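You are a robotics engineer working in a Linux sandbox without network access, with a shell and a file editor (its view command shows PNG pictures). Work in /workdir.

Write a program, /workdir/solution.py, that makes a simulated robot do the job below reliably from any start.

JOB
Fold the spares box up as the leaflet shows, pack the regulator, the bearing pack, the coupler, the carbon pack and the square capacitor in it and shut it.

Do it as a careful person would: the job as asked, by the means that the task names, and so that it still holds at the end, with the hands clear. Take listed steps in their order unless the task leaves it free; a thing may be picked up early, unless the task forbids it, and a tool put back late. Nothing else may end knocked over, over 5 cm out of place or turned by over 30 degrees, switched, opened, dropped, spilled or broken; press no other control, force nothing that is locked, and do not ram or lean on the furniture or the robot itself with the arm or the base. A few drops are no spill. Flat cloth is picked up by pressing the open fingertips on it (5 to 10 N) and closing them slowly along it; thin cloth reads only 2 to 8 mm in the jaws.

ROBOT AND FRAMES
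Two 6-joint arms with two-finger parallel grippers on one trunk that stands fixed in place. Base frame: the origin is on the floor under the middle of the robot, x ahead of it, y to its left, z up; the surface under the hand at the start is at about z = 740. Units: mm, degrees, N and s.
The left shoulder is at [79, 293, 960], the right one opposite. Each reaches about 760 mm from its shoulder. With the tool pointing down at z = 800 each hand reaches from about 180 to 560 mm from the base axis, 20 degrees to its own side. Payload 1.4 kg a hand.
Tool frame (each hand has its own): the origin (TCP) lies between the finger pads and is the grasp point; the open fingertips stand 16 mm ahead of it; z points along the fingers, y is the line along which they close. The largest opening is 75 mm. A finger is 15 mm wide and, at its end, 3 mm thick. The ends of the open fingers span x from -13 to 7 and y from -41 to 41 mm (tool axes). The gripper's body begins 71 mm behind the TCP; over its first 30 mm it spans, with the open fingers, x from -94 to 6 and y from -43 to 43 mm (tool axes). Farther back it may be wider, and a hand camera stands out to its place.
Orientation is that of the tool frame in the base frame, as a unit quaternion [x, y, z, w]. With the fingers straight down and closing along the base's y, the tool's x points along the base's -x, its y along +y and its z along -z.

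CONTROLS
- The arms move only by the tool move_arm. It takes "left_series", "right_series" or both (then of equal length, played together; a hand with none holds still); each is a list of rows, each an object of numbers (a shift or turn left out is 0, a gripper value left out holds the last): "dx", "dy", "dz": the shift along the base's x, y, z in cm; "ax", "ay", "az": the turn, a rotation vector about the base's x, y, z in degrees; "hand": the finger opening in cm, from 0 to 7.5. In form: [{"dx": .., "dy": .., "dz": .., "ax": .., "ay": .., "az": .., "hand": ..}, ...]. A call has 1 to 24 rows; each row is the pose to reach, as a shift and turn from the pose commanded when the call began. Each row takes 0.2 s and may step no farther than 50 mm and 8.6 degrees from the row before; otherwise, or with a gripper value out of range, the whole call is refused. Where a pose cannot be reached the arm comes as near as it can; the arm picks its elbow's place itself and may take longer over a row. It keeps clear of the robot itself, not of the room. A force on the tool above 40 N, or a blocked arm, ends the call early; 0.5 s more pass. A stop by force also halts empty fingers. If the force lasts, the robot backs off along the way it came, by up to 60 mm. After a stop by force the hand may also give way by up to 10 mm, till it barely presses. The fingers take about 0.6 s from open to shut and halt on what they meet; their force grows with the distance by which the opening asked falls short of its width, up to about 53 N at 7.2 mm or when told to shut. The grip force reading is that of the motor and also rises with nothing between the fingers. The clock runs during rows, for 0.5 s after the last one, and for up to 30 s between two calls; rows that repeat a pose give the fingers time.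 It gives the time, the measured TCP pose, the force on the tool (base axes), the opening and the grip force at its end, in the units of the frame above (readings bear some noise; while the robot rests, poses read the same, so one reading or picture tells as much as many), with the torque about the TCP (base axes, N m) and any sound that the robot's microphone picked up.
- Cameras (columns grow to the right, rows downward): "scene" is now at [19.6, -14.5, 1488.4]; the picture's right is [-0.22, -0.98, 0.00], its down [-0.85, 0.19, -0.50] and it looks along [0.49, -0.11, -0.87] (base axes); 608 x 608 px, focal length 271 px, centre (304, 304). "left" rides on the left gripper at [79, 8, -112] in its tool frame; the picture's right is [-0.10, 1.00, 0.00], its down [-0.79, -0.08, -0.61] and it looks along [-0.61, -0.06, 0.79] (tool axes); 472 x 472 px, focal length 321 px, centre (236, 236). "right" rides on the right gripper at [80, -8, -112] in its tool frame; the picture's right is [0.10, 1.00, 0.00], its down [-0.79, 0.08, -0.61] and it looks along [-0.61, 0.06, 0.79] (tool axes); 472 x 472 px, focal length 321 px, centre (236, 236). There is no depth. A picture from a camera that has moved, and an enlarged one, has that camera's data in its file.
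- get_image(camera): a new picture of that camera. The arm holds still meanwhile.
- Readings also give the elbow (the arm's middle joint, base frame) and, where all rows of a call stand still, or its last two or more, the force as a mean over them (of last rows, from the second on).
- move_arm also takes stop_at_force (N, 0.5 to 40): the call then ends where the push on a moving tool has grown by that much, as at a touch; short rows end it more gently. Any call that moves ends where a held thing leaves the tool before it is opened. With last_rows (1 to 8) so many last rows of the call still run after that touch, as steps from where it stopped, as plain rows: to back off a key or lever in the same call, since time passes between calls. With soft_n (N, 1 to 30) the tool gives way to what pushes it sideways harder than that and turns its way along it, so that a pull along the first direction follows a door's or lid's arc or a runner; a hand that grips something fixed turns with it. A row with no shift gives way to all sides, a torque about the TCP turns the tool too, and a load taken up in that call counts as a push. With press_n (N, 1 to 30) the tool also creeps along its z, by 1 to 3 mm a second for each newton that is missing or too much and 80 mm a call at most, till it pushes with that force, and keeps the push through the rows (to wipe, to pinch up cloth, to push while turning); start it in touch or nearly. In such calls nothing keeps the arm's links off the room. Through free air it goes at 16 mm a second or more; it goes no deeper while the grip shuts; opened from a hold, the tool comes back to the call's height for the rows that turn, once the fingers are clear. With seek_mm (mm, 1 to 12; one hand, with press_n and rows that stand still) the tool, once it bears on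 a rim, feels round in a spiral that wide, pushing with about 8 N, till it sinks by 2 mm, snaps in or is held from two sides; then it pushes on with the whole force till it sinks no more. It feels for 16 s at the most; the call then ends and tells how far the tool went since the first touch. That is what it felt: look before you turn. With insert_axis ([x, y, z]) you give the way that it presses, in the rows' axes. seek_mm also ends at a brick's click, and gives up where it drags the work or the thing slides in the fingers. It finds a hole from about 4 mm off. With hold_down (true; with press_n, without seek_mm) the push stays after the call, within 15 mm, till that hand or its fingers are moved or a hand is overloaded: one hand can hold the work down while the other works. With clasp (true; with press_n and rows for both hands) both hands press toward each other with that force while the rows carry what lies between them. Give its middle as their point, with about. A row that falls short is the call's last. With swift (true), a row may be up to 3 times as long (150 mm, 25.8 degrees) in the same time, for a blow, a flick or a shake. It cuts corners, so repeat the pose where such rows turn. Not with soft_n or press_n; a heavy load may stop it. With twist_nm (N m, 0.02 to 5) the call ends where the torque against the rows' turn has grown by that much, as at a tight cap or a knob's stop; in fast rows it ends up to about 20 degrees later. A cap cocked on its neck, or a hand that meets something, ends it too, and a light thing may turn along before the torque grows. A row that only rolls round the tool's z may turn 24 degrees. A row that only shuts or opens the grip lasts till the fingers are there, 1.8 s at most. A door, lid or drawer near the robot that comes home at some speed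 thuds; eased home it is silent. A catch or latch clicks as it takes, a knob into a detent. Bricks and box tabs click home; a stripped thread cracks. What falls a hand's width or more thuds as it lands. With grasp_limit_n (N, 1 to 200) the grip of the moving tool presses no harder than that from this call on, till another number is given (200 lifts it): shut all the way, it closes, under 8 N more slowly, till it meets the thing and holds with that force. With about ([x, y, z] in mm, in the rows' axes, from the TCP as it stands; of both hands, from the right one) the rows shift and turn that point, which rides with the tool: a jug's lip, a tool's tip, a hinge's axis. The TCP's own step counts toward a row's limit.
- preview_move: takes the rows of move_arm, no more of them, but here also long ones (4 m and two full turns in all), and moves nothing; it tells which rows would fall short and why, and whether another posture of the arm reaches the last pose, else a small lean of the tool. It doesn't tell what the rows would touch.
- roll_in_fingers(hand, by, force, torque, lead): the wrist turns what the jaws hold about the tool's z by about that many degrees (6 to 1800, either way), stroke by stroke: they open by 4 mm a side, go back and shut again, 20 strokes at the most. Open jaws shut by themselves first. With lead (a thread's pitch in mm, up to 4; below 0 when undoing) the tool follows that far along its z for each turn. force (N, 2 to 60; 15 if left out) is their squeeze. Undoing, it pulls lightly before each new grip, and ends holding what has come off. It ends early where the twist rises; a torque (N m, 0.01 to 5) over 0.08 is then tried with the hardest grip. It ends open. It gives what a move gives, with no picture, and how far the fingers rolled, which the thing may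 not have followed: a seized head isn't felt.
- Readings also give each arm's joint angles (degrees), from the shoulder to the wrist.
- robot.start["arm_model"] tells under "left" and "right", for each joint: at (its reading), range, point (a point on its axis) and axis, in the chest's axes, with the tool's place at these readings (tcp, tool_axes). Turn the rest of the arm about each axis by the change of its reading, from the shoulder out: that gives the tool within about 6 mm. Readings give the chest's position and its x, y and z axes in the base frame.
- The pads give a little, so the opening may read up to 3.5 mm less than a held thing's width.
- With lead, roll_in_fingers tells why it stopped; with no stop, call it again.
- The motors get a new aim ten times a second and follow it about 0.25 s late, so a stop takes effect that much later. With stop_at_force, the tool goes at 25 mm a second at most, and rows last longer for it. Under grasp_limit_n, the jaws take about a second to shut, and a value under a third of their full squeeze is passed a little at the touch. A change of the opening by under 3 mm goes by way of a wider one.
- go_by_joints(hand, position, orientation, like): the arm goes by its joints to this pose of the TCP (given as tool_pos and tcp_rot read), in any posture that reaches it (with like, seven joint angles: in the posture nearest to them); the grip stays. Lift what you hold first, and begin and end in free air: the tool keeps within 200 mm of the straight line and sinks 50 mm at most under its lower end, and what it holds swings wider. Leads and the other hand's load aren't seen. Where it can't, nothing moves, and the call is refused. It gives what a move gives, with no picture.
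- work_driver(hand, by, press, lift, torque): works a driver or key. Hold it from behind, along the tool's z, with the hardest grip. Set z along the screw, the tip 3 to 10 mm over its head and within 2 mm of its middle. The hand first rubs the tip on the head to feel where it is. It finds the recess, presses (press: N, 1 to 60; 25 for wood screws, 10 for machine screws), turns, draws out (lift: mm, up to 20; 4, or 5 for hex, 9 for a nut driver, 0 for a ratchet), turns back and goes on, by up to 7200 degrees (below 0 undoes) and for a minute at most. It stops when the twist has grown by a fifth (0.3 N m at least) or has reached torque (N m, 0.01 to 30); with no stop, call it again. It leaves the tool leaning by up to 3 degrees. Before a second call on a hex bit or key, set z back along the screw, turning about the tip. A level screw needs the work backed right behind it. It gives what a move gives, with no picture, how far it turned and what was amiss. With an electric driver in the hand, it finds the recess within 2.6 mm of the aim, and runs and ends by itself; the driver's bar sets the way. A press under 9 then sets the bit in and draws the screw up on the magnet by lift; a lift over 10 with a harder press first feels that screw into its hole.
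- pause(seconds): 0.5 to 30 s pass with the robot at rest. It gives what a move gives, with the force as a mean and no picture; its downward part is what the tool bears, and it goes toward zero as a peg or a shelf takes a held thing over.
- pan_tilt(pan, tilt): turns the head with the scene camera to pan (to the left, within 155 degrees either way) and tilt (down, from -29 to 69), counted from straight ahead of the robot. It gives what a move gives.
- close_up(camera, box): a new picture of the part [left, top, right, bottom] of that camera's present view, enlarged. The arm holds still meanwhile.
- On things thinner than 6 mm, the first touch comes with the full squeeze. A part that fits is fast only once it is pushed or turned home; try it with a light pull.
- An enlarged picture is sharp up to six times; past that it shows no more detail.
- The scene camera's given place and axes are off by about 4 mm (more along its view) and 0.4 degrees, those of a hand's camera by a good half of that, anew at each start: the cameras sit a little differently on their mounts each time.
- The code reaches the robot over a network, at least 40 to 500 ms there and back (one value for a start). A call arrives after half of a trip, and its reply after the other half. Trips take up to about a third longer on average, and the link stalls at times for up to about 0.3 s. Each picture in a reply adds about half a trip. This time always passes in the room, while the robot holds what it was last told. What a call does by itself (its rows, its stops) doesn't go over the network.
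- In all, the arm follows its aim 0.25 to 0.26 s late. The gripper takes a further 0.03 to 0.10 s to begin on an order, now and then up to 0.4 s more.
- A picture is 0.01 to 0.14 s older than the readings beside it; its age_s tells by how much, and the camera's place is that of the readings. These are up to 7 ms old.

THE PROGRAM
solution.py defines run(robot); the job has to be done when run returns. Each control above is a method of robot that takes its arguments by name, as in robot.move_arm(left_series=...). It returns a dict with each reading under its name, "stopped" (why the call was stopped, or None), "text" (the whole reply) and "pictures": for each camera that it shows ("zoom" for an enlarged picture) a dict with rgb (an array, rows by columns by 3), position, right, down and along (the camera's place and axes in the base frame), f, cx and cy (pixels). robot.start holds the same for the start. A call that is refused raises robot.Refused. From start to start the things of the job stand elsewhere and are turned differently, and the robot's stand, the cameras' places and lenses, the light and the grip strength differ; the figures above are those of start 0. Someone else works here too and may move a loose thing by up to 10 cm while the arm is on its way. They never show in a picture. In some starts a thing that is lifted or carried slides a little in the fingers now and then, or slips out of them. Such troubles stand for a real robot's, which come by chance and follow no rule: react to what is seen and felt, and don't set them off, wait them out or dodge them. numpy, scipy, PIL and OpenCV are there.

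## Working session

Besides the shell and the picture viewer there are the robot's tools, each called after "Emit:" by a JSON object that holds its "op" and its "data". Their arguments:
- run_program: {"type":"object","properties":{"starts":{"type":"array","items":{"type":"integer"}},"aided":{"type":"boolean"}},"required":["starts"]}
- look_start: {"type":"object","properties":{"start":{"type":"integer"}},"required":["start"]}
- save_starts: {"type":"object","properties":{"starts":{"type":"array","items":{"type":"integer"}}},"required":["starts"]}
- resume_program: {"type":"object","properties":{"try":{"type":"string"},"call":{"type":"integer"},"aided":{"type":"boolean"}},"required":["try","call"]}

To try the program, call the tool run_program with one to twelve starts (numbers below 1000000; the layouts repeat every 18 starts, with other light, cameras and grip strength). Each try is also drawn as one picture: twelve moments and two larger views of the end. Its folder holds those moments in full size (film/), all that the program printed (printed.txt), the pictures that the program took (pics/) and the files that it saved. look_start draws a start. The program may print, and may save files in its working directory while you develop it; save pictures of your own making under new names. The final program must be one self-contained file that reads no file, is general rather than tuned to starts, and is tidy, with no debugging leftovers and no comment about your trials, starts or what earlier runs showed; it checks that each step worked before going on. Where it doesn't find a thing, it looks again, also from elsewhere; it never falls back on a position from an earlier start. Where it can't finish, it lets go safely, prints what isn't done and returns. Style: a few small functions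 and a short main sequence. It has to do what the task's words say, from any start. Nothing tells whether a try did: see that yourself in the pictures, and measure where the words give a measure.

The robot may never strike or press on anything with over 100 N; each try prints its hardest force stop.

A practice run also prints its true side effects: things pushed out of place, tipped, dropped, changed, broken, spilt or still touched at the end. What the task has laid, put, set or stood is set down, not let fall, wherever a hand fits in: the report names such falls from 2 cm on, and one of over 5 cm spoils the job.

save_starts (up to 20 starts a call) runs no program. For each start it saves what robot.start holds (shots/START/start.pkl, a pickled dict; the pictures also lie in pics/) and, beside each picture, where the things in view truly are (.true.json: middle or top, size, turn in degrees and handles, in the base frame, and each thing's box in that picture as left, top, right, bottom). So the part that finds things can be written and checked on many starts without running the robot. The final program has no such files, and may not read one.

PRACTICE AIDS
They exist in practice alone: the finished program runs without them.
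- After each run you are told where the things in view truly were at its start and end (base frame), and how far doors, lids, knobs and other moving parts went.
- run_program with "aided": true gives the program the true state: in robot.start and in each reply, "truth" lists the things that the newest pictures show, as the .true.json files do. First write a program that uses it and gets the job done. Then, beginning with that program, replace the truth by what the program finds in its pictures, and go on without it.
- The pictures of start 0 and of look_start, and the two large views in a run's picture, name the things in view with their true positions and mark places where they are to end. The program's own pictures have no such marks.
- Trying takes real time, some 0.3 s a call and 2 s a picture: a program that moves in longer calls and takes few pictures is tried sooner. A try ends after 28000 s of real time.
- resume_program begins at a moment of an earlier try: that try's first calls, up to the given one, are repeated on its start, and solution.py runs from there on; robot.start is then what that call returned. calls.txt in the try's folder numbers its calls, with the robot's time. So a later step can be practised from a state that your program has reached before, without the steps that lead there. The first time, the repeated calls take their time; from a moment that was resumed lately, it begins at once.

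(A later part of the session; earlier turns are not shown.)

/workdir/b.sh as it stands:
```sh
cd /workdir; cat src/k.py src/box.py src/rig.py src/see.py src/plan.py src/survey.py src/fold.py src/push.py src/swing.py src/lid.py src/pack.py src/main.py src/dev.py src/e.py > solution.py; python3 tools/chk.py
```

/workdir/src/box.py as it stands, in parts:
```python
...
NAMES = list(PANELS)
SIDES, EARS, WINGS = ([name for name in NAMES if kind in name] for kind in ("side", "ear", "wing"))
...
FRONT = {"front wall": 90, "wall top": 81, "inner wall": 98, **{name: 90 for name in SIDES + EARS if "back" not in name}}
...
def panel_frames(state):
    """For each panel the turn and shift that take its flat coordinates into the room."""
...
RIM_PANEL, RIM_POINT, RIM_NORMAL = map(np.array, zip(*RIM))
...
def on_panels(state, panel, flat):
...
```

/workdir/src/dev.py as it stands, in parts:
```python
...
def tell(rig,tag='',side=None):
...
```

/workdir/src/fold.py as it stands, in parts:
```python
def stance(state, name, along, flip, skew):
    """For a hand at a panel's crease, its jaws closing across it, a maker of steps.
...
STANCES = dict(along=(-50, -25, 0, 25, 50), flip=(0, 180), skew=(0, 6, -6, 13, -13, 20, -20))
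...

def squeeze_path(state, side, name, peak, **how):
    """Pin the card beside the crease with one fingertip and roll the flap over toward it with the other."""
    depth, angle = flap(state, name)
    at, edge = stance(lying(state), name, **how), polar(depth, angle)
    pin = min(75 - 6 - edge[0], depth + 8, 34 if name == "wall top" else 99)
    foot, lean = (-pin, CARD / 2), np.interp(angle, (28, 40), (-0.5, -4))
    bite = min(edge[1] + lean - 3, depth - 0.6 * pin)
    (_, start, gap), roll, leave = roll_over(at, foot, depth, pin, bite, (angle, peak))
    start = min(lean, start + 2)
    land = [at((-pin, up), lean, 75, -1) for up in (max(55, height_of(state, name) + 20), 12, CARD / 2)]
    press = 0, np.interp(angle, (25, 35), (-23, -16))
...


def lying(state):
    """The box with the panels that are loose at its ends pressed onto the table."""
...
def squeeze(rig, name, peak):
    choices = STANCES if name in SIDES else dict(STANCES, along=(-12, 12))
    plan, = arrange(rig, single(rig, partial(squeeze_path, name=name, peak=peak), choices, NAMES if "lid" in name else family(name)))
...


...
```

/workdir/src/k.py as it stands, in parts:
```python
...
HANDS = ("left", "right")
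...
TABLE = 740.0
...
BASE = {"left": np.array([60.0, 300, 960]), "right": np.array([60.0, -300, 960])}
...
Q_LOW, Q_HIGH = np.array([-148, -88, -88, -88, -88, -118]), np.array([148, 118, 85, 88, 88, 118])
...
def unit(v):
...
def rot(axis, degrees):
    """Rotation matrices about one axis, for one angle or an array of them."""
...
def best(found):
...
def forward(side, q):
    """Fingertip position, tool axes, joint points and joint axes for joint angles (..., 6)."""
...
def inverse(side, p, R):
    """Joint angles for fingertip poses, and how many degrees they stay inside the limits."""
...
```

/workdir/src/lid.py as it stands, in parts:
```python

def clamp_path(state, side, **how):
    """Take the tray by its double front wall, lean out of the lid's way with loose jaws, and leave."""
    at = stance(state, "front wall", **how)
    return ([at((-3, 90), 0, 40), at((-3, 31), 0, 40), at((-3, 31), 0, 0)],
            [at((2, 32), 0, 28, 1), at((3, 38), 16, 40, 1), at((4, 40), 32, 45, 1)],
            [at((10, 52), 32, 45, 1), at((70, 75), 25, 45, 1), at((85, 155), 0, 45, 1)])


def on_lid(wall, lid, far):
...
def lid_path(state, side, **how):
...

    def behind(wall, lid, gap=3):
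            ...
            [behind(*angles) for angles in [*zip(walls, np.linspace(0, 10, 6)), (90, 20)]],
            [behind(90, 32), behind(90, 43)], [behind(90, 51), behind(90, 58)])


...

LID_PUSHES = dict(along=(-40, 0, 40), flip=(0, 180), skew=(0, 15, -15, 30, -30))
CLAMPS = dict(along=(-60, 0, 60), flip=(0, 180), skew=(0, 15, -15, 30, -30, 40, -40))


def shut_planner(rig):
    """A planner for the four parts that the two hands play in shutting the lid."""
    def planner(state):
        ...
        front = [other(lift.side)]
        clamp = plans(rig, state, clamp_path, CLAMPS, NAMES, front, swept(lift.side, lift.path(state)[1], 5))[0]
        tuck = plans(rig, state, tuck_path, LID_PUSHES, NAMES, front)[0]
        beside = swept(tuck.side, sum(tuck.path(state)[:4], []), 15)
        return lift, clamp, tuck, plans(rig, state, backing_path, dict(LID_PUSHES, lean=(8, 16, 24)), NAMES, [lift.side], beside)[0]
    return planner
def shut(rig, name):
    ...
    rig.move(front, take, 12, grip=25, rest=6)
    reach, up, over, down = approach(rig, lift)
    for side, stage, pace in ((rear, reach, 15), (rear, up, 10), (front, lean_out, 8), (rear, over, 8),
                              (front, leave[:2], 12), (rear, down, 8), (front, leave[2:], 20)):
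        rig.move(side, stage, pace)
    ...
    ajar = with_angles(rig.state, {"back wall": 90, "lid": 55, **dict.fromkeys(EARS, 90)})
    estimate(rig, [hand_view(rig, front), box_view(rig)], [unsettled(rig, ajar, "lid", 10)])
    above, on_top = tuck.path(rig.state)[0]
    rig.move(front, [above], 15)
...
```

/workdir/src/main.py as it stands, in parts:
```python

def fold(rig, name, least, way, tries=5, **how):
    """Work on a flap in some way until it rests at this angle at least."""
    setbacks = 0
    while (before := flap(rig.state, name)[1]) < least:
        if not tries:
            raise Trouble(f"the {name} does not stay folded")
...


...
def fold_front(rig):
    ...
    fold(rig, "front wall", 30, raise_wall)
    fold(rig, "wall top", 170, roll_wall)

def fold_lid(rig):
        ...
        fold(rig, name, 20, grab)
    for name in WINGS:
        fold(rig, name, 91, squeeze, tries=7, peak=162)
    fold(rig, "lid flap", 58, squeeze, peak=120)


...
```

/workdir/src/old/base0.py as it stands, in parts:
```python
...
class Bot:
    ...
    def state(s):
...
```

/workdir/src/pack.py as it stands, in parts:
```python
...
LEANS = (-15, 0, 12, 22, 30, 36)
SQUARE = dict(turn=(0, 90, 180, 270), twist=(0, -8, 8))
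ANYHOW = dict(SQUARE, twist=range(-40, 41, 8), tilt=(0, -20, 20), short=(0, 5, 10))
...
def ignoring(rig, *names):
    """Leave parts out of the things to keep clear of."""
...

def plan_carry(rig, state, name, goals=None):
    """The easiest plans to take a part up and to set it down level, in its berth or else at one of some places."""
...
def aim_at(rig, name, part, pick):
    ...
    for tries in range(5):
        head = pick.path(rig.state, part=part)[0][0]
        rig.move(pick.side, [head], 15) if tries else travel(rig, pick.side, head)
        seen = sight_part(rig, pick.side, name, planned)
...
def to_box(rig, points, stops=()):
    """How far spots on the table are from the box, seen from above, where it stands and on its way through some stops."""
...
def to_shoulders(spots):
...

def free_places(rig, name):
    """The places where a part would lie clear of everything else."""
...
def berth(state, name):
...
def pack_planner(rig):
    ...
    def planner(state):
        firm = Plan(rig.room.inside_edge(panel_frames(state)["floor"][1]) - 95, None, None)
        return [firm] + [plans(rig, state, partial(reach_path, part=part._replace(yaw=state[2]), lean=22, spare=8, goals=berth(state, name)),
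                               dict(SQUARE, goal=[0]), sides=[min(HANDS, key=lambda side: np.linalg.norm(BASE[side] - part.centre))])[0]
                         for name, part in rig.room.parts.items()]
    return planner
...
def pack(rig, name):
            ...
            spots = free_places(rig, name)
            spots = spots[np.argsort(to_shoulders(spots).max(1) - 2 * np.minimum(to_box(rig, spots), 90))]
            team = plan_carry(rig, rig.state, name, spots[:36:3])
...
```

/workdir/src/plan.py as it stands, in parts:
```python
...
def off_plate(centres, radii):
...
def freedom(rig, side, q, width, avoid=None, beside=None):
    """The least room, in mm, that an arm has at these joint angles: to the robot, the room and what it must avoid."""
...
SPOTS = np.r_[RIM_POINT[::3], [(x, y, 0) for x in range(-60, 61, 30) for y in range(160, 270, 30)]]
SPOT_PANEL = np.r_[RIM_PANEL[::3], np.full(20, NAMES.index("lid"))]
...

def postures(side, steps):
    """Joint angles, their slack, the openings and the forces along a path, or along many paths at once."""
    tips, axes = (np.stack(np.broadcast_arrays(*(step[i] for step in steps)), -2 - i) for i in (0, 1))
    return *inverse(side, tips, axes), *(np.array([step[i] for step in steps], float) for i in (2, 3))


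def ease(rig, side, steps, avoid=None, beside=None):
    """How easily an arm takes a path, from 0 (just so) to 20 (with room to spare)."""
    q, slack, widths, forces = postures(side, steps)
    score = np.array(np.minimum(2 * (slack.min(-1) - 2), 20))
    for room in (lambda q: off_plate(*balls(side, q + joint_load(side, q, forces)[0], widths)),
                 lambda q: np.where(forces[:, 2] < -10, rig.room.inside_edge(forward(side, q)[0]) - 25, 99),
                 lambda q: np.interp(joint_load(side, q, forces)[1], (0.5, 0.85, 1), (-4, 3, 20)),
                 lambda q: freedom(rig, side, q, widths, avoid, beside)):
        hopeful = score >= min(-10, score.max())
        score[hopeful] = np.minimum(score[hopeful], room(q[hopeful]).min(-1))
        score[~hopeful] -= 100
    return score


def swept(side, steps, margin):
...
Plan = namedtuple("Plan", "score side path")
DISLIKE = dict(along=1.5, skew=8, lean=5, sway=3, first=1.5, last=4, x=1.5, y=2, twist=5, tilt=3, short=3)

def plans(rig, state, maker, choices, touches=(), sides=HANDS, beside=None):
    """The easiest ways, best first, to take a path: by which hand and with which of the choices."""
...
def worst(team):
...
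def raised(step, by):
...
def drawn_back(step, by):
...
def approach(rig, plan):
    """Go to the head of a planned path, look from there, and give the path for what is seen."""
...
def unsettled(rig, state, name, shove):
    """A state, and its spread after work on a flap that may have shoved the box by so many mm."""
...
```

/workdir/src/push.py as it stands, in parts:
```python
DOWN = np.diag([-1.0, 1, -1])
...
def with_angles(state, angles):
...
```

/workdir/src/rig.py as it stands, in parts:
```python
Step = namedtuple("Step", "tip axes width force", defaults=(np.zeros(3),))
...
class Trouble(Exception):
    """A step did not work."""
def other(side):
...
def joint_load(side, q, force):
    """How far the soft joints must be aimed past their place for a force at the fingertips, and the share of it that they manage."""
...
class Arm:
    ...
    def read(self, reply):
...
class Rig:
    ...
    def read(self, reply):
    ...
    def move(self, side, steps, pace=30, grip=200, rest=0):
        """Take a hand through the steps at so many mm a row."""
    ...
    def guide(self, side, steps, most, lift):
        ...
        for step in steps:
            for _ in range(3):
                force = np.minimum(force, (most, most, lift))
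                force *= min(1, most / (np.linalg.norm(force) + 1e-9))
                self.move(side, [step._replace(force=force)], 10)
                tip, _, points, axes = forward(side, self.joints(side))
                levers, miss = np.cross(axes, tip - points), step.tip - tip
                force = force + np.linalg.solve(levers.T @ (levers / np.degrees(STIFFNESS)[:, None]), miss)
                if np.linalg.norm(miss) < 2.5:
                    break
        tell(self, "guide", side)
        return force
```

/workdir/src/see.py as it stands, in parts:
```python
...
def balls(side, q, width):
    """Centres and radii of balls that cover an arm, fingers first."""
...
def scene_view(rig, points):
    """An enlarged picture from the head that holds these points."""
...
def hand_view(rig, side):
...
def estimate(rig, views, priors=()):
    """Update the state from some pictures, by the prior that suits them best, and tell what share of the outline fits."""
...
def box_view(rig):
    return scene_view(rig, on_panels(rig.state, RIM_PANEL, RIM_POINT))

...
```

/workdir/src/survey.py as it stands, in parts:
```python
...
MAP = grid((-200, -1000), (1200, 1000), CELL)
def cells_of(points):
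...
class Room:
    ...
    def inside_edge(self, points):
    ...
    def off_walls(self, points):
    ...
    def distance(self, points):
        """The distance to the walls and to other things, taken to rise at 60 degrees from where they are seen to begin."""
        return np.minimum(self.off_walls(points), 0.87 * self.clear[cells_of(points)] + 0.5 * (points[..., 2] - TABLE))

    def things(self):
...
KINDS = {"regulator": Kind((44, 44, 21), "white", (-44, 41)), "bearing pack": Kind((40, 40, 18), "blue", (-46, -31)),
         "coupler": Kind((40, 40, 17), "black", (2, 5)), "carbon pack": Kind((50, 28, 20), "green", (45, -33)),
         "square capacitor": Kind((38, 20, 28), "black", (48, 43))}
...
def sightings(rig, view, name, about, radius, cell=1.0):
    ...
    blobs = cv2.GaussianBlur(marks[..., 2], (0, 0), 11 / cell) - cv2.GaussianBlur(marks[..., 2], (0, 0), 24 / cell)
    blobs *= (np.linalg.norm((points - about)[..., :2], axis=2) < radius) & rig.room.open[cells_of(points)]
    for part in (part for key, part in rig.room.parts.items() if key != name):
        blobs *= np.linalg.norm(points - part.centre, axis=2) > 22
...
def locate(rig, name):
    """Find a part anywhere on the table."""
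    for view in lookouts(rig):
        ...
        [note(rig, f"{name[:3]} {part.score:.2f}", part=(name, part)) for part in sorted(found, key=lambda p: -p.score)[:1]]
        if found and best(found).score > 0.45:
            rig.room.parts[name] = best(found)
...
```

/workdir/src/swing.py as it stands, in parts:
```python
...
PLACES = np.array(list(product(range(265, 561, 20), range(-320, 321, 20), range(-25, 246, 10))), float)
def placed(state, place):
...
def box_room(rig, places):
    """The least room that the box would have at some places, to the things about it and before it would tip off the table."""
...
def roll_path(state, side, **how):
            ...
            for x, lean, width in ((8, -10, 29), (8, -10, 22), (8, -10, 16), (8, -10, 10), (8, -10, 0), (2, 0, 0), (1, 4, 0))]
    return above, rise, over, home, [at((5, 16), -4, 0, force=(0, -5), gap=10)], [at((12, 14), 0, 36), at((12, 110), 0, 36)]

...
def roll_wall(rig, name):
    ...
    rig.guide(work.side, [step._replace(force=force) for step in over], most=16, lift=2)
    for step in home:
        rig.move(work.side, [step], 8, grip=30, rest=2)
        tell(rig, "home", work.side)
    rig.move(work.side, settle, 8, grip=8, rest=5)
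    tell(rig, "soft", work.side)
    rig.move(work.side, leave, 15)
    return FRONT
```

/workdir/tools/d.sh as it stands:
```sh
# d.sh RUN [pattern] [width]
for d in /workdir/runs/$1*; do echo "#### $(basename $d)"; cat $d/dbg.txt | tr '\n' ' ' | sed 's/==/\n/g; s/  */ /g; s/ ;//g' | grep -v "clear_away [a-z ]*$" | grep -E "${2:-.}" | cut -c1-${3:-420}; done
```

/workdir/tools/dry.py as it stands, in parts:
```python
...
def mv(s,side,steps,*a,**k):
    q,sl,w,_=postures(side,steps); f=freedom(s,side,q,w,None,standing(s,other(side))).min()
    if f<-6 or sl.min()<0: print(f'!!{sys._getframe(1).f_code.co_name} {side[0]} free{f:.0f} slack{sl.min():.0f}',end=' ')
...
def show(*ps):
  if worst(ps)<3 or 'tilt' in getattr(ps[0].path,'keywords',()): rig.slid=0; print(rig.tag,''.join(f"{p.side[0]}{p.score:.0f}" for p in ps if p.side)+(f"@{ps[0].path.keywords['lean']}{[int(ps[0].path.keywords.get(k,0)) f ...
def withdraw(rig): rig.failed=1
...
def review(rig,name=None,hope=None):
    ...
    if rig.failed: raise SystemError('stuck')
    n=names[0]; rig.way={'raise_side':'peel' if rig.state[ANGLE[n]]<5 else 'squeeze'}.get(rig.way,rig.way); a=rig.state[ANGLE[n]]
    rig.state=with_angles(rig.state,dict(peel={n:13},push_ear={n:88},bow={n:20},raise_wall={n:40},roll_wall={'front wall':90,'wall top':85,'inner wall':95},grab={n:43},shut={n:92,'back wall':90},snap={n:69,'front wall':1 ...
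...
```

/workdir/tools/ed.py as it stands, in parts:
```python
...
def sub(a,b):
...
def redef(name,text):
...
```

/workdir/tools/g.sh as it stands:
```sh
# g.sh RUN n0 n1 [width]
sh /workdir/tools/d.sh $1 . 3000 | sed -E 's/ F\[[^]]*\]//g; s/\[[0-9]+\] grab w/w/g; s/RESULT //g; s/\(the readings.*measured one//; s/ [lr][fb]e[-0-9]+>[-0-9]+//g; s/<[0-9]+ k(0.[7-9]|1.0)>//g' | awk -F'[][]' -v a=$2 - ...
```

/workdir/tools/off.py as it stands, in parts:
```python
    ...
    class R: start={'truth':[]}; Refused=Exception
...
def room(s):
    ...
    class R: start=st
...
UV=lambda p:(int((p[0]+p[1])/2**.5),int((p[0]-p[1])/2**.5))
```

```bash
cd /workdir; cat > /tmp/e1.py <<'E'
exec(open('/workdir/tools/ed.py').read())
redef('clamp_path','''
def clamp_path(state, side, **how):
    """Take the tray by its double front wall, lean out of the lid's way with one fingertip left as a stop, and leave."""
    at = stance(state, "front wall", **how)
    return ([at((-3, 90), 0, 40), at((-3, 31), 0, 40), at((-3, 31), 0, 0)],
            [at((2, 32), 0, 28, 1), at((3, 38), 16, 40, 1), at((3, 40), 32, 40, 1, (-1, 0)), at((3, 40), 42, 24, 1, (-1.5, 0))],
            [at((12, 50), 42, 24, 1), at((70, 70), 30, 24, 1), at((85, 155), 0, 45, 1)])
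''')
sub('''LID_PUSHES = dict(along=(-40, 0, 40), flip=(0, 180), skew=(0, 15, -15, 30, -30))
CLAMPS = dict(along=(-60, 0, 60), flip=(0, 180), skew=(0, 15, -15, 30, -30, 40, -40))
''','''LID_PUSHES = dict(along=[0], flip=(0, 180), skew=(0, 8, -8, 15, -15, 22, -22, 30, -30))
TUCKS = dict(LID_PUSHES, along=(-40, 0, 40))
''')
sub('''clamp_path, CLAMPS, NAMES''','''clamp_path, LID_PUSHES, NAMES''')
sub('''tuck_path, LID_PUSHES,''','''tuck_path, TUCKS,''')
sub('''dict(LID_PUSHES, lean=(8, 16, 24))''','''dict(TUCKS, lean=(8, 16, 24))''')
sub('''            [behind(90, 32), behind(90, 43)], [behind(90, 51), behind(90, 58)])''','''            [behind(90, lid) for lid in (32, 43, 51, 58)])''')
sub('''    reach, up, over, down = approach(rig, lift)
    for side, stage, pace in ((rear, reach, 15), (rear, up, 10), (front, lean_out, 8), (rear, over, 8),
                              (front, leave[:2], 12), (rear, down, 8), (front, leave[2:], 20)):''','''    reach, up, over = approach(rig, lift)
    for side, stage, pace in (rear, reach, 15), (rear, up, 10), (front, lean_out, 8), (rear, over, 8), (front, leave, 15):''')
sub('''    estimate(rig, [hand_view(rig, front), box_view(rig)], [unsettled(rig, ajar, "lid", 10)])
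''','''    if estimate(rig, [hand_view(rig, front), box_view(rig)], [unsettled(rig, ajar, "lid", 10)]) < 0.3:
        raise Trouble("the box is not where it was")
''')
sub('''    return scene_view(rig, on_panels(rig.state, RIM_PANEL, RIM_POINT))''','''    states = [rig.state] + [with_angles(rig.state, {"back wall": 70, "lid": 10})] * bool(rig.packed)
    return scene_view(rig, np.concatenate([on_panels(state, RIM_PANEL, RIM_POINT) for state in states]))''')
sub('''    for name in WINGS:
        fold(rig, name, 91, squeeze, tries=7, peak=162)
    fold(rig, "lid flap", 58, squeeze, peak=120)
''','''    for less in (0, 3, 3):
        fold(rig, "lid flap", 58 - less, squeeze, peak=120)
        for name in WINGS:
            fold(rig, name, 91 - less, squeeze, tries=7, peak=162)
''')
sub('''def squeeze_path(state, side, name, peak, **how):''','''def squeeze_path(state, side, name, peak, along, flip, skew):''')
sub('''stance(lying(state), name, **how), polar''','''stance(lying(state), name, along * np.cos(np.radians(flip)), flip, skew), polar''')
sub('''dict(STANCES, along=(-12, 12))''','''dict(STANCES, along=[-12] if "lid" in name else (-12, 12))''')
sub('''    return above, rise, over, home, [at((5, 16), -4, 0, force=(0, -5), gap=10)], [at((12, 14), 0, 36), at((12, 110), 0, 36)]''',
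'''    settle = [at((2, up), 0, 0, force=(0, -press), gap=10) for up, press in ((16, 5), (8, 20))]
    return above, rise, over, home, settle, [at((12, 12), 0, 36), at((16, 30), 0, 56), at((16, 110), 0, 56)]''')
sub('''    for step in home:
        rig.move(work.side, [step], 8, grip=30, rest=2)
        tell(rig, "home", work.side)
    rig.move(work.side, settle, 8, grip=8, rest=5)
    tell(rig, "soft", work.side)
    rig.move(work.side, leave, 15)
    return FRONT''','''    for _ in range(3):
        for step in home:
            rig.move(work.side, [step], 8, grip=30, rest=2)
            tell(rig, "home", work.side)
        rig.move(work.side, settle, 8, grip=8, rest=5)
        tell(rig, "soft", work.side)
        if rig.clicks >= 2:
            rig.state = with_angles(rig.state, FRONT)
            break
    rig.move(work.side, leave, 15)
    return FRONT''')
sub('''def fold(rig, name, least, way, tries=5, **how):
    """Work on a flap in some way until it rests at this angle at least."""''','''def fold(rig, name, least, way, tries=5, clicks=0, **how):
    """Work on a flap in some way until it rests at this angle at least, and so many tabs have clicked."""''')
sub('''[1]) < least:
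''','''[1]) < least or rig.clicks < clicks:
''')
sub('''170, roll_wall)''','''170, roll_wall, clicks=2)''')
# sight lines
sub('''def free_places(rig, name):''','''def sight_room(rig, state, spots):
    """How well the box keeps clear of the lines along which the head and the nearer hand look at spots on the table."""
    far = to_shoulders(spots)
    back = np.array(list(BASE.values()))[far.argmin(1)] + np.outer(np.interp(far.min(1), (550, 730), (490, 110)), Z)
    lines = spots + np.multiply.outer(np.arange(30, 220, 20), unit(np.array([back - spots, rig.overview.eye - spots])))
    return cdist(lines.reshape(-1, 3), on_panels(state, SPOT_PANEL, SPOTS)).min(1).reshape(-1, len(spots)).min(0) - 30


def free_places(rig, name):''')
sub('''        firm = Plan(rig.room.inside_edge(panel_frames(state)["floor"][1]) - 95, None, None)
        return [firm] + [''','''        room = min(rig.room.inside_edge(panel_frames(state)["floor"][1]) - 95, *sight_room(rig, state, rig.room.things()[0]))
        return [Plan(room, None, None)] + [
            ''')
sub('''plans(rig, state, partial(reach_path, part=part._replace(yaw=state[2]), lean=22, spare=8, goals=berth(state, name)),
                               dict(SQUARE, goal=[0]), sides=[min(HANDS, key=lambda side: np.linalg.norm(BASE[side] - part.centre))])[0]
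                         for name''','''plans(rig, state, partial(reach_path, part=part._replace(yaw=state[2]), lean=22, spare=8, goals=berth(state, name)),
                  dict(SQUARE, goal=[0]), sides=[HANDS[to_shoulders([part.centre]).argmin()]])[0]
            for name''')
sub('''- 2 * np.minimum(to_box(rig, spots), 90))]''','''- 2 * np.minimum(to_box(rig, spots), 90) - 999 * (sight_room(rig, rig.state, spots) > 0))]''')
sub('''& rig.room.open[cells_of(points)]
''','''& (rig.room.open & (rig.room.clear > 0))[cells_of(points)]
''')
sub('''        if found and best(found).score > 0.45:''','''        last = rig.room.parts.get(name)
        found = [part._replace(score=part.score + 0.12 * bool(last and np.linalg.norm(part.centre - last.centre) < 110)) for part in found]
        if found and best(found).score > 0.45:''')
sub('"""Find a part anywhere on the table."""','"""Find a part anywhere on the table. Near where it was last seen, less likeness will do."""')
E
python3 /tmp/e1.py; sh b.sh; sh tools/g.sh 086_start19 800 900 900; cat tools/w.py; ls runs/086_start19 runs/086_start19/film | head -30
```

```text
 [806] pack carbon pack [807] box [318, 47, -165] plan l8 le=43 sp=30 tu=270 tw=24 ti=20 sh=10 | l20 le=43 sp=8 ti=20 tu=45 go=3 h0.62 [ 5 -2 0]; h0.65 [ 5 -3 0]; w0 the carbon pack is not in the jaws car 0.60 [10 -2 0]; 
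 [817] pack carbon pack [818] box [318, 47, -165] plan l-2 le=55 sp=30 tu=0 tw=-40 ti=-20 sh=10 | l20 le=55 sp=8 ti=-20 tu=90 go=8 h0.62 [ 7 1 -4]; h0.71 [ 7 1 -4]; w27 w0 the carbon pack is not in the jaws car 0.43 [ 6 -4 -2]; END Trouble('the carbon pack is not to be seen') [('pack_parts', 1847), ('handle', 1792), ('locate', 957)] 
# w.py RUN n0 n1 [cols size] : montage of recorded views
import sys,glob,pickle,cv2,numpy as np
def views(run):
    f=open(glob.glob(f'/workdir/runs/{run}*')[0]+'/views.pkl','rb')
    try:
        while 1: yield pickle.load(f)
    except EOFError: pass
def montage(ims,cols,size,labels=()):
    ims=[cv2.resize(i,(size,size),interpolation=cv2.INTER_AREA) for i in ims]
    for i,l in zip(ims,labels): cv2.putText(i,l,(3,13),0,.45,(255,0,0),1)
    ims+=[ims[0]*0]*(-len(ims)%cols); cv2.imwrite('/workdir/view/a.png',np.vstack([np.hstack(ims[i:i+cols]) for i in range(0,len(ims),cols)])[...,::-1])
if __name__=='__main__':
    a=sys.argv[1:]; V=[v for v in views(a[0]) if int(a[1])<=v['n']<=int(a[2])]
    montage([cv2.imdecode(v['pic']['rgb'],1) for v in V],int(a[3]),int(a[4]),[f"{v['n']} {v['camera']} {v['tag']}" for v in V])
runs/086_start19:
calls.txt
dbg.txt
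film
film.png
log.jsonl
marks.pkl
pics
printed.txt
room.pkl
solution.py
views.pkl

runs/086_start19/film:
00_0s.png
01_42s.png
02_95s.png
03_183s.png
04_293s.png
05_472s.png
06_698s.png
07_861s.png
08_1067s.png
09_1386s.png
10_1714s.png
11_2059s.png
```

```bash
cd /workdir; python3 tools/w.py 086_start19 807 826 4 330; cat tools/off.py; python3 - <<'E'
import json
for l in open('/workdir/runs/086_start19/log.jsonl'):
    d=json.loads(l)
    if d['n'] in (3,4,809,811,812,813,816,820,822,823,824,825,826,827,828):
        print(d['n'],d['call'],[(t['name'],t['centre'],t.get('yaw'),t.get('size')) for t in d.get('truth',[]) if 'carbon' in t['name']], d.get('left_tool_pos'),d.get('left_width'))
E
```

```text
import glob,pickle,time,sys,os
exec(open('/workdir/solution.py').read())
OFFLINE=True; os.chdir('/tmp')
def load(run,n):
    class R: start={'truth':[]}; Refused=Exception
    return begin(R,(run,n))
def room(s):
    st,r,state=pickle.load(open('/workdir/tools/rooms.pkl','rb'))[s]
    class R: start=st
    rig=Rig(R); rig.room=Room.__new__(Room); rig.room.__dict__=r; r['parts']={k:Part(*v) for k,v in r['parts'].items()}; rig.state[:17]=state[:17]; return rig
UV=lambda p:(int((p[0]+p[1])/2**.5),int((p[0]-p[1])/2**.5))
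3 get_image [('carbon pack', [457.0, 584.0, 750.0], -24.0, [50.0, 28.0, 20.0])] None None
4 move_arm [('carbon pack', [457.0, 584.0, 750.0], -24.0, [50.0, 28.0, 20.0])] [212.0, 453.4, 1116.9] 75.0
809 get_image [('carbon pack', [457.0, 584.0, 750.0], -24.0, [50.0, 28.0, 20.0])] None None
811 get_image [('carbon pack', [457.0, 584.0, 750.0], -24.0, [50.0, 28.0, 20.0])] None None
812 move_arm [('carbon pack', [457.0, 584.0, 750.0], -24.0, [50.0, 28.0, 20.0])] [451.2, 566.6, 757.5] 75.0
813 move_arm [('carbon pack', [453.0, 608.0, 750.0], -39.0, [50.0, 28.0, 20.0])] [461.6, 566.3, 760.4] 0.0
816 close_up [('carbon pack', [454.0, 608.0, 750.0], -36.0, [50.0, 28.0, 20.0])] None None
820 move_arm [('carbon pack', [454.0, 608.0, 750.0], -36.0, [50.0, 28.0, 20.0])] [472.0, 552.5, 832.2] 75.0
822 move_arm [('carbon pack', [454.0, 608.0, 750.0], -36.0, [50.0, 28.0, 20.0])] [465.1, 557.6, 837.8] 75.0
823 get_image [('carbon pack', [454.0, 608.0, 750.0], -36.0, [50.0, 28.0, 20.0])] None None
824 move_arm [('carbon pack', [454.0, 608.0, 750.0], -36.0, [50.0, 28.0, 20.0])] [457.2, 591.5, 764.9] 75.0
825 move_arm [('carbon pack', [454.0, 612.0, 750.0], -25.0, [50.0, 28.0, 20.0])] [465.3, 583.9, 764.6] 27.1
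826 move_arm [('carbon pack', [429.0, 616.0, 750.0], 10.0, [50.0, 28.0, 20.0])] [467.9, 555.0, 835.6] 0.0
827 move_arm [('carbon pack', [429.0, 616.0, 750.0], 10.0, [50.0, 28.0, 20.0])] [469.5, 555.0, 926.5] 14.0
828 move_arm [('carbon pack', [429.0, 616.0, 750.0], 10.0, [50.0, 28.0, 20.0])] [210.1, 447.2, 1108.8] 14.0
```

View /workdir/view/a.png

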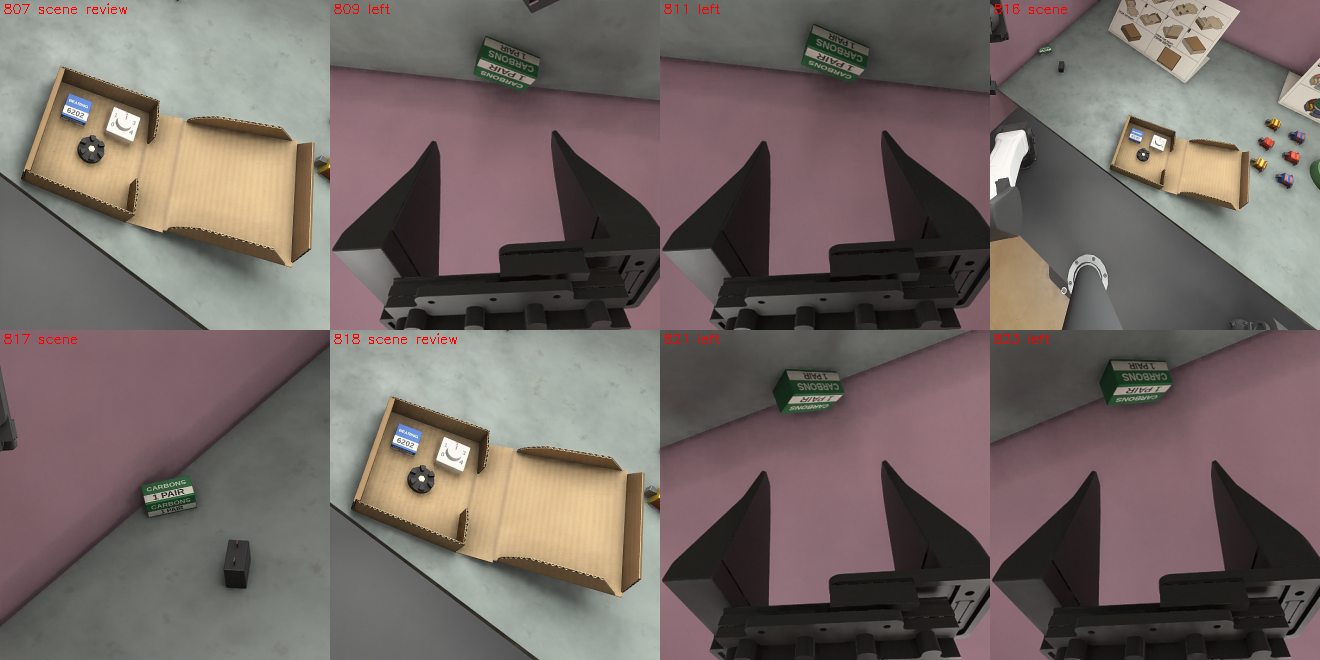

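```bash
cd /workdir; cat > /tmp/e2.py <<'E'
exec(open('/workdir/tools/ed.py').read())
redef('reach_path','''
def reach_path(state, side, part, lean, turn, twist=0, tilt=0, short=0, goal=None, goals=None):
    """Jaws come down on both sides of a part, where it lies or where it is to lie."""
    axes = rot(Z, part.yaw + turn + twist) @ rot(Y, -lean) @ rot(Z, tilt) @ DOWN
    if goals is None:
        foot = part.centre - part.size[2] / 2 * Z
        width = np.minimum(75, np.where(turn % 180, *part.size[:2]) + 25 + 0.7 * np.abs(twist + 0.75 * tilt))
    else:
        foot, width = goals[np.int_(goal)], part.size[0] + 8
    up = max(7, part.size[2] - 16) + abs(lean) / 16 + np.abs(tilt) / 6
    low = Step(foot + (9 - np.asarray(short))[..., None] * axes[..., 2] * (1, 1, 0) + np.multiply.outer(up, Z), axes, width)
    return [raised(drawn_back(low, 45), 45), raised(drawn_back(low, 15), 30), low],
''')
redef('plan_carry','''
def takes(name, choices):
    """The sets of choices for taking a part up. Along its length it is only taken squarely."""
    length, width, _ = KINDS[name].size
    if name == "coupler":
        return [dict(choices, turn=range(0, 360, 10), twist=[0])]
    return [choices] if length == width else [dict(choices, turn=(0, 180)), dict(SQUARE, turn=(90, 270), short=(0, 5))]


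def plan_carry(rig, state, name, goals=None):
    """The easiest plans to take a part up and to set it down level, in its berth or else at one of some places."""
    if goals is None:
        goals, picks, puts, leans = berth(state, name), SQUARE, SQUARE, LEANS
    else:
        picks, puts, leans = ANYHOW, dict(turn=range(0, 360, 15)), LEANS + (43, 48, 52, 55)
    found = []
    with ignoring(rig, name) as part:
        for side, lean in product(HANDS, leans):
            pick = put = best(plans(rig, state, partial(reach_path, part=part, lean=lean), choices, sides=[side])[0]
                              for choices in takes(name, picks))
            if pick.score > -15:
                how = dict(part=part._replace(yaw=state[2]), lean=lean, tilt=pick.path.keywords.get("tilt", 0), goals=goals)
                put = plans(rig, state, partial(reach_path, **how), dict(puts, goal=range(len(goals))), sides=[side])[0]
            found.append((min(pick.score, put.score, 8) - abs(lean - 15) / 8, (pick, put)))
    return max(found, key=lambda way: way[0])[1]
''')
sub("lean=22, spare=8, goals","lean=22, goals")
redef('postures','''
def postures(side, steps):
    """Joint angles, their slack, the openings and the forces along a path, or along many paths at once."""
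    tips, axes, widths, forces = (np.stack(np.broadcast_arrays(*values), axis) for values, axis in zip(zip(*steps), (-2, -3, -1, -2)))
    q, slack = inverse(side, tips, axes)
    return q, slack, np.broadcast_to(widths, slack.shape), forces
''')
redef('ease','''
def ease(rig, side, steps, avoid=None, beside=None):
    """How easily an arm takes a path, from 0 (just so) to 20 (with room to spare)."""
    q, slack, widths, forces = postures(side, steps)
    score = np.array(np.minimum(2 * (slack.min(-1) - 2), 20))
    for room in (lambda q, widths: off_plate(*balls(side, q + joint_load(side, q, forces)[0], widths)),
                 lambda q, _: np.where(forces[:, 2] < -10, rig.room.inside_edge(forward(side, q)[0]) - 25, 99),
                 lambda q, _: np.interp(joint_load(side, q, forces)[1], (0.5, 0.85, 1), (-4, 3, 20)),
                 lambda q, widths: freedom(rig, side, q, widths, avoid, beside)):
        hopeful = score >= min(-10, score.max())
        score[hopeful] = np.minimum(score[hopeful], room(q[hopeful], widths[hopeful]).min(-1))
        score[~hopeful] -= 100
    return score
''')
sub("np.minimum(self.off_walls(points), 0.87","np.minimum(self.off_walls(points) + 5, 0.87")
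sub('''        head = pick.path(rig.state, part=part)[0][0]
''','''        head = pick.path(rig.state, part=part)[0][0]
''')
E
python3 /tmp/e2.py; sh b.sh
sed -i "s/'spare' in ps\[0\].path.keywords/'turn' in ps[0].path.keywords/; s/^    n=names\[0\]; /    rig.clicks+=2*(rig.way=='roll_wall'); n=names[0]; /" tools/dry.py
sed -i "s/rig.state\[:17\]=state\[:17\]; return rig/rig.state[:17]=state[:17]; rig.overview=View(rig,'scene',st['pictures']['scene']) if 'pictures' in st else type('V',(),dict(eye=np.array([20,-15,1488.]))); return rig/" tools/off.py
export OMP_NUM_THREADS=1; (timeout 500 python3 tools/dry.py 1 3 0 > /tmp/d1.txt 2>&1 &  timeout 500 python3 tools/dry.py 7 9 > /tmp/d2.txt 2>&1; wait); cat /tmp/d1.txt /tmp/d2.txt
```

```text
## 1 >215>235>175>165>135>165>155>145pack:r l3l4@-15 pack:c l-1l12@36 pack:cp l9l20@52[-40, 0, 10] >155cpu 54 sim 1218
## 3 clear:c l20l20@12 clear:r r20r20@30 >145>135clear:r r19r20@36 >85>55>-5clear:bp l20l16@12 >-5>5>55>95>85>85>65>35pack:cp r-9r-1@55[-24, 20, 10] >-5cpu 113 sim 1488
## 0 clear:sc l20l20@12 >125>155>125>55>45>35>15>5>5>25>-25>-5>-15>15pack:r r16r20@43 >5cpu 96 sim 1362
## 7 clear:cp r20r15@30 clear:c r20r16@36 clear:bp l15l20@30 >135>115clear:c r16r15@36 clear:r r18r20@22 clear:cp r20r16@43 >95>55clear:c l13l20@30[0, 0, 10] clear:bp l16l20@30 >45>35>45>45clear:c r20r9@0 clear:bp r20r20@12 >105>85>75>65>75pack:cp r14r20@43[16, 20, 0] shut:l r-71 lid: there is no room for the hands
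END SystemError('stuck') [('fold', 1803), ('review', 31)]
cpu 136 sim 1595
## 9 clear:c l13l20@22[0, 20, 10] clear:bp l16l20@30 >135>125>65>45>-5>5>15>45>55>95>105>125>135pack:r r15r20@43 pack:r r13r20@36[24, -20, 5] pack:cp l1l20@55[16, -20, 10] >165cpu 88 sim 1439
```

```bash
cd /workdir; cat > /tmp/t1.py <<'E'
exec(open('/workdir/tools/off.py').read())
for s,name in ((1,'carbon pack'),(3,'carbon pack')):
  rig=room(s); print(rig.room.walls, {k:(v.centre.round(),v.yaw) for k,v in rig.room.parts.items()})
  rig.room.parts={k:v for k,v in rig.room.parts.items() if k in(name,'square capacitor')}
  with ignoring(rig,name) as part:
    side='left' if s==1 else 'right'
    for lean in LEANS+(43,48,52,55):
        out=[]
        for ch in takes(name,ANYHOW):
            p=plans(rig,rig.state,partial(reach_path,part=part,lean=lean),ch,sides=[side])[0]
            st=p.path(rig.state)[0]; q,sl,w,_=postures(side,st); c,r=balls(side,q,w); d=rig.room.distance(c)-r
            out.append(f"{p.score:.0f} {[int(v) for k,v in p.path.keywords.items() if k in ch]} slack{sl.min():.0f} wall{d.min():.0f}@{np.unravel_index(d.argmin(),d.shape)[1]} free{freedom(rig,side,q,w).min():.0f}")
        print(lean,*out,sep=' | ')
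E
OMP_NUM_THREADS=1 python3 /tmp/t1.py
```

```text
[(array([0., 1., 0.]), np.float64(620.0))] {'square capacitor': (array([427., 492., 754.]), -147.0), 'carbon pack': (array([457., 584., 750.]), -24.0), 'coupler': (array([367., 589., 748.]), -158.0), 'bearing pack': (array([390., 407., 749.]), 67.0), 'regulator': (array([249., 387., 750.]), 84.0)}
-15 | -9 [0, -32, 20, 0] slack2 wall-2@13 free-2 | -46 [270, 8, 5] slack-17 wall-26@13 free-26
0 | -16 [0, 0, 0, 0] slack1 wall-16@13 free-16 | -82 [90, 8, 0] slack-5 wall-77@16 free-77
12 | -21 [0, 24, -20, 0] slack23 wall-15@16 free-15 | -44 [90, 0, 0] slack19 wall-44@6 free-44
22 | -22 [0, 32, -20, 0] slack46 wall-15@4 free-15 | -31 [90, 0, 0] slack41 wall-31@6 free-31
30 | -21 [0, 32, -20, 0] slack63 wall-14@4 free-14 | -20 [90, 0, 0] slack57 wall-20@6 free-20
36 | -13 [180, -40, -20, 10] slack9 wall-2@7 free-2 | -11 [90, 8, 0] slack63 wall-6@6 free-6
43 | -4 [180, -40, -20, 10] slack8 wall7@7 free7 | -1 [90, 8, 5] slack57 wall7@6 free7
48 | 3 [180, -40, 0, 10] slack14 wall11@7 free11 | 6 [90, 0, 5] slack57 wall9@6 free9
52 | 9 [180, -40, 0, 10] slack11 wall17@7 free17 | 9 [90, 0, 5] slack53 wall15@6 free12
55 | -4 [180, -40, -20, 0] slack4 wall15@7 free15 | -2 [90, 0, 0] slack51 wall16@6 free-2
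[(array([0.7, 0.7, 0. ]), np.float64(585.4844148224613))] {'square capacitor': (array([571.,  58., 754.]), -144.0), 'carbon pack': (array([714., -14., 750.]), -122.0), 'coupler': (array([389.,  74., 748.]), 165.0), 'bearing pack': (array([466., 173., 749.]), 76.0), 'regulator': (array([578., -85., 750.]), 69.0)}
-15 | -92 [0, -32, 20, 10] slack-39 wall92@13 free61 | -130 [270, 8, 5] slack-59 wall95@0 free30
0 | -160 [0, -32, 0, 0] slack-76 wall73@6 free61 | -176 [270, 8, 0] slack-83 wall72@0 free56
12 | -180 [180, 0, 20, 10] slack-85 wall48@13 free48 | -196 [90, 8, 5] slack-92 wall67@1 free67
22 | -136 [180, -16, 20, 10] slack-62 wall58@13 free58 | -161 [90, 8, 5] slack-75 wall77@1 free66
30 | -102 [180, -24, 20, 10] slack-45 wall66@13 free57 | -137 [90, 8, 5] slack-62 wall89@1 free64
36 | -77 [180, -24, 20, 10] slack-32 wall70@13 free57 | -120 [90, 8, 5] slack-54 wall102@1 free64
43 | -52 [180, -40, -20, 10] slack-18 wall90@6 free73 | -102 [90, 8, 5] slack-45 wall114@1 free48
48 | -33 [180, -40, -20, 10] slack-9 wall81@6 free61 | -89 [90, 8, 5] slack-39 wall106@6 free34
52 | -18 [180, -24, 20, 10] slack-3 wall80@13 free42 | -80 [90, 8, 5] slack-34 wall99@6 free22
55 | -9 [180, -24, 20, 10] slack2 wall75@13 free20 | -73 [90, 8, 5] slack-31 wall93@6 free1
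```

```bash
cd /workdir; sed -i 's/twist=5, tilt=3/twist=8, tilt=3/' src/plan.py; sh b.sh; cat > /tmp/t2.py <<'E'
exec(open('/workdir/tools/off.py').read())
for s in map(int,sys.argv[1:]):
  rig=room(s); rig.packed=list(KINDS); rig.room.parts={}
  rig.state=with_angles(rig.state,{**FRONT,**dict.fromkeys(EARS+WINGS,90),'lid flap':70,'back wall':25})
  P=PLACES[box_room(rig,PLACES)>0]; print(s,rig.room.edge,rig.room.walls,len(P)); 
  print({int(y):int((P[:,2]==y).sum()) for y in np.unique(P[:,2])})
  pl=shut_planner(rig); R=[]
  for p in P[rig.room.inside_edge(P*(1,1,0))>100][::int(len(P)/400)+1]:
    t=pl(placed(rig.state,p)); R.append((worst(t)-50*(len(t)==1),p,[int(x.score) for x in t],t[0].side))
  for r in sorted(R,key=lambda r:-r[0])[:12]: print(r[1:],UV(r[1]),int(box_room(rig,r[1])))
E
OMP_NUM_THREADS=1 python3 /tmp/t2.py 7
```

```text
7 (array([-0.7,  0.7,  0. ]), np.float64(-141.42135623730948)) [(array([0.7, 0.7, 0. ]), np.float64(475.17575695736))] 764
{-25: 20, -15: 25, -5: 33, 5: 40, 15: 37, 25: 40, 35: 41, 45: 44, 55: 29, 65: 20, 75: 22, 85: 18, 95: 22, 105: 20, 115: 18, 125: 26, 135: 36, 145: 25, 155: 22, 165: 25, 175: 22, 185: 11, 195: 9, 205: 8, 215: 15, 225: 46, 235: 50, 245: 40}
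(array([ 505., -120.,   25.]), [-3, -7, 16, 18], 'left') (272, 441) 2
(array([ 505., -100.,   35.]), [-3, -15, 14, 18], 'left') (286, 427) 3
(array([525., -80.,  35.]), [-1, -26, 14, 18], 'left') (314, 427) 18
(array([ 525., -100.,   35.]), [-1, -29, 14, 18], 'left') (300, 441) 2
(array([385.,  40., 175.]), [-2, -41, 20, 18], 'right') (300, 243) 7
(array([545., -80.,  35.]), [-1, -46, 12, 18], 'left') (328, 441) 4
(array([ 465., -120.,   25.]), [-5], 'left') (243, 413) 14
(array([525., -60.,  45.]), [-5], 'left') (328, 413) 35
(array([405.,  60., 155.]), [-6], 'right') (328, 243) 28
(array([425.,  20., 155.]), [-7], 'right') (314, 286) 23
(array([485., -80.,  35.]), [-8], 'left') (286, 399) 27
(array([465.,   0., 145.]), [-9], 'right') (328, 328) 26
```

```bash
cd /workdir; cat >> tools/off.py <<'E'
def why(rig,state,plan,beside=None,stages=9):
    st=sum(plan.path(state)[:stages],[]); q,sl,w,f=postures(plan.side,st); c,r=balls(plan.side,q,w); d=(rig.room.distance(c)-r)[:,:-4]; A=lambda d:'%d@%s'%(d.min(),','.join(map(str,np.unravel_index(d.argmin(),d.shape))))
    return f"{plan.side[0]}{plan.score:.0f} {[int(v) for v in plan.path.keywords.values() if isinstance(v,float)]} slack{A(np.minimum(q-Q_LOW,Q_HIGH-q))}/{sl.min():.0f} room{A(d)} plate{A(off_plate(c,r))} table{A(3*(c[:,4:,2]-TABLE-r[4:]+5))}"+(' mate'+A((cdist(c.reshape(-1,3),beside[0])-beside[1]).min(1).reshape(len(q),-1)-r) if beside else '')
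E
cat > /tmp/t3.py <<'E'
exec(open('/workdir/tools/off.py').read())
rig=room(7); rig.packed=list(KINDS); rig.room.parts={}
rig.state=with_angles(rig.state,{**FRONT,**dict.fromkeys(EARS+WINGS,90),'lid flap':70,'back wall':25})
for p in ([505,-120,25],[385,40,175],[465,-120,25],[405,60,155],[425,-100,5],[385,-100,-5],[365,20,175],[405,0,165]):
    st=placed(rig.state,p); lift=plans(rig,st,lid_path,TUCKS,NAMES)[0]; b=swept(lift.side, lift.path(st)[1], 5)
    cl=plans(rig,st,clamp_path,dict(LID_PUSHES,along=[-lift.path.keywords['along']],skew=range(-40,41,10)),NAMES,[other(lift.side)],b)[0]
    print(p,int(box_room(rig,np.array(p,float))),int(rig.room.inside_edge(np.array([*p[:2],0]))),why(rig,st,lift),'|',why(rig,st,cl,b))
im=np.dstack([rig.room.bare*120+60*rig.room.known,(rig.room.clear<0)*255,(rig.room.off_walls(MAP)<0)*255]).astype(np.uint8)
for p in ([505,-120,25],[385,40,175]):
    i,j=cells_of(on_panels(placed(rig.state,p),RIM_PANEL,RIM_POINT)); im[i,j]=255
for b in BASE.values(): i,j=cells_of(b); cv2.circle(im,(int(j),int(i)),4,(255,255,0))
cv2.imwrite('/workdir/view/a.png',cv2.resize(im[::-1,::-1][60:320,60:440],None,fx=2,fy=2))
E
OMP_NUM_THREADS=1 python3 /tmp/t3.py
```

```text
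[505, -120, 25] 2 300 l-3 [0, 0, -15] slack24@0,2/19 room14@0,16 plate0@0 table210@1,0 | r-6 [0, 180, -30] slack39@7,4/23 room0@8,13 plate160@7 table196@6,1 mate57@3,10
[385, 40, 175] 7 102 r13 [0, 180, -8] slack38@0,3/38 room15@0,16 plate28@0 table205@1,1 | l-21 [0, 0, -40] slack23@7,2/24 room-12@8,10 plate18@0 table192@1,9 mate54@3,16
[465, -120, 25] 14 272 l-6 [0, 0, -8] slack25@0,2/25 room2@0,16 plate-3@0 table205@1,0 | r-1 [0, 180, -20] slack29@8,3/20 room2@6,9 plate156@3 table195@6,1 mate55@3,17
[405, 60, 155] 28 102 r3 [-40, 180, 8] slack37@7,3/38 room34@0,16 plate6@1 table192@1,1 | l-125 [40, 0, -40] slack44@7,4/44 room-116@8,16 plate114@0 table192@1,9 mate57@3,11
[425, -100, 5] -9 229 l-69 [40, 0, -30] slack31@0,2/31 room-59@0,16 plate17@0 table214@1,0 | r10 [-40, 180, -40] slack42@6,2/43 room17@8,11 plate98@0 table192@1,9 mate55@3,16
[385, -100, -5] -7 201 l-83 [0, 0, -30] slack34@0,2/35 room-74@0,16 plate2@0 table214@1,0 | r20 [0, 180, 0] slack24@9,3/24 room23@7,16 plate60@7 table180@6,1 mate60@3,8
[365, 20, 175] 2 102 r7 [0, 180, -8] slack34@0,3/34 room13@0,16 plate9@1 table205@1,1 | l-7 [0, 0, -30] slack29@6,2/29 room-1@8,16 plate9@0 table196@6,0 mate42@3,16
[405, 0, 165] -3 144 r-0 [0, 180, 0] slack30@0,3/31 room0@1,16 plate8@1 table197@1,1 | l-30 [0, 0, -40] slack39@6,2/40 room-22@8,10 plate56@0 table192@1,9 mate57@3,11
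```

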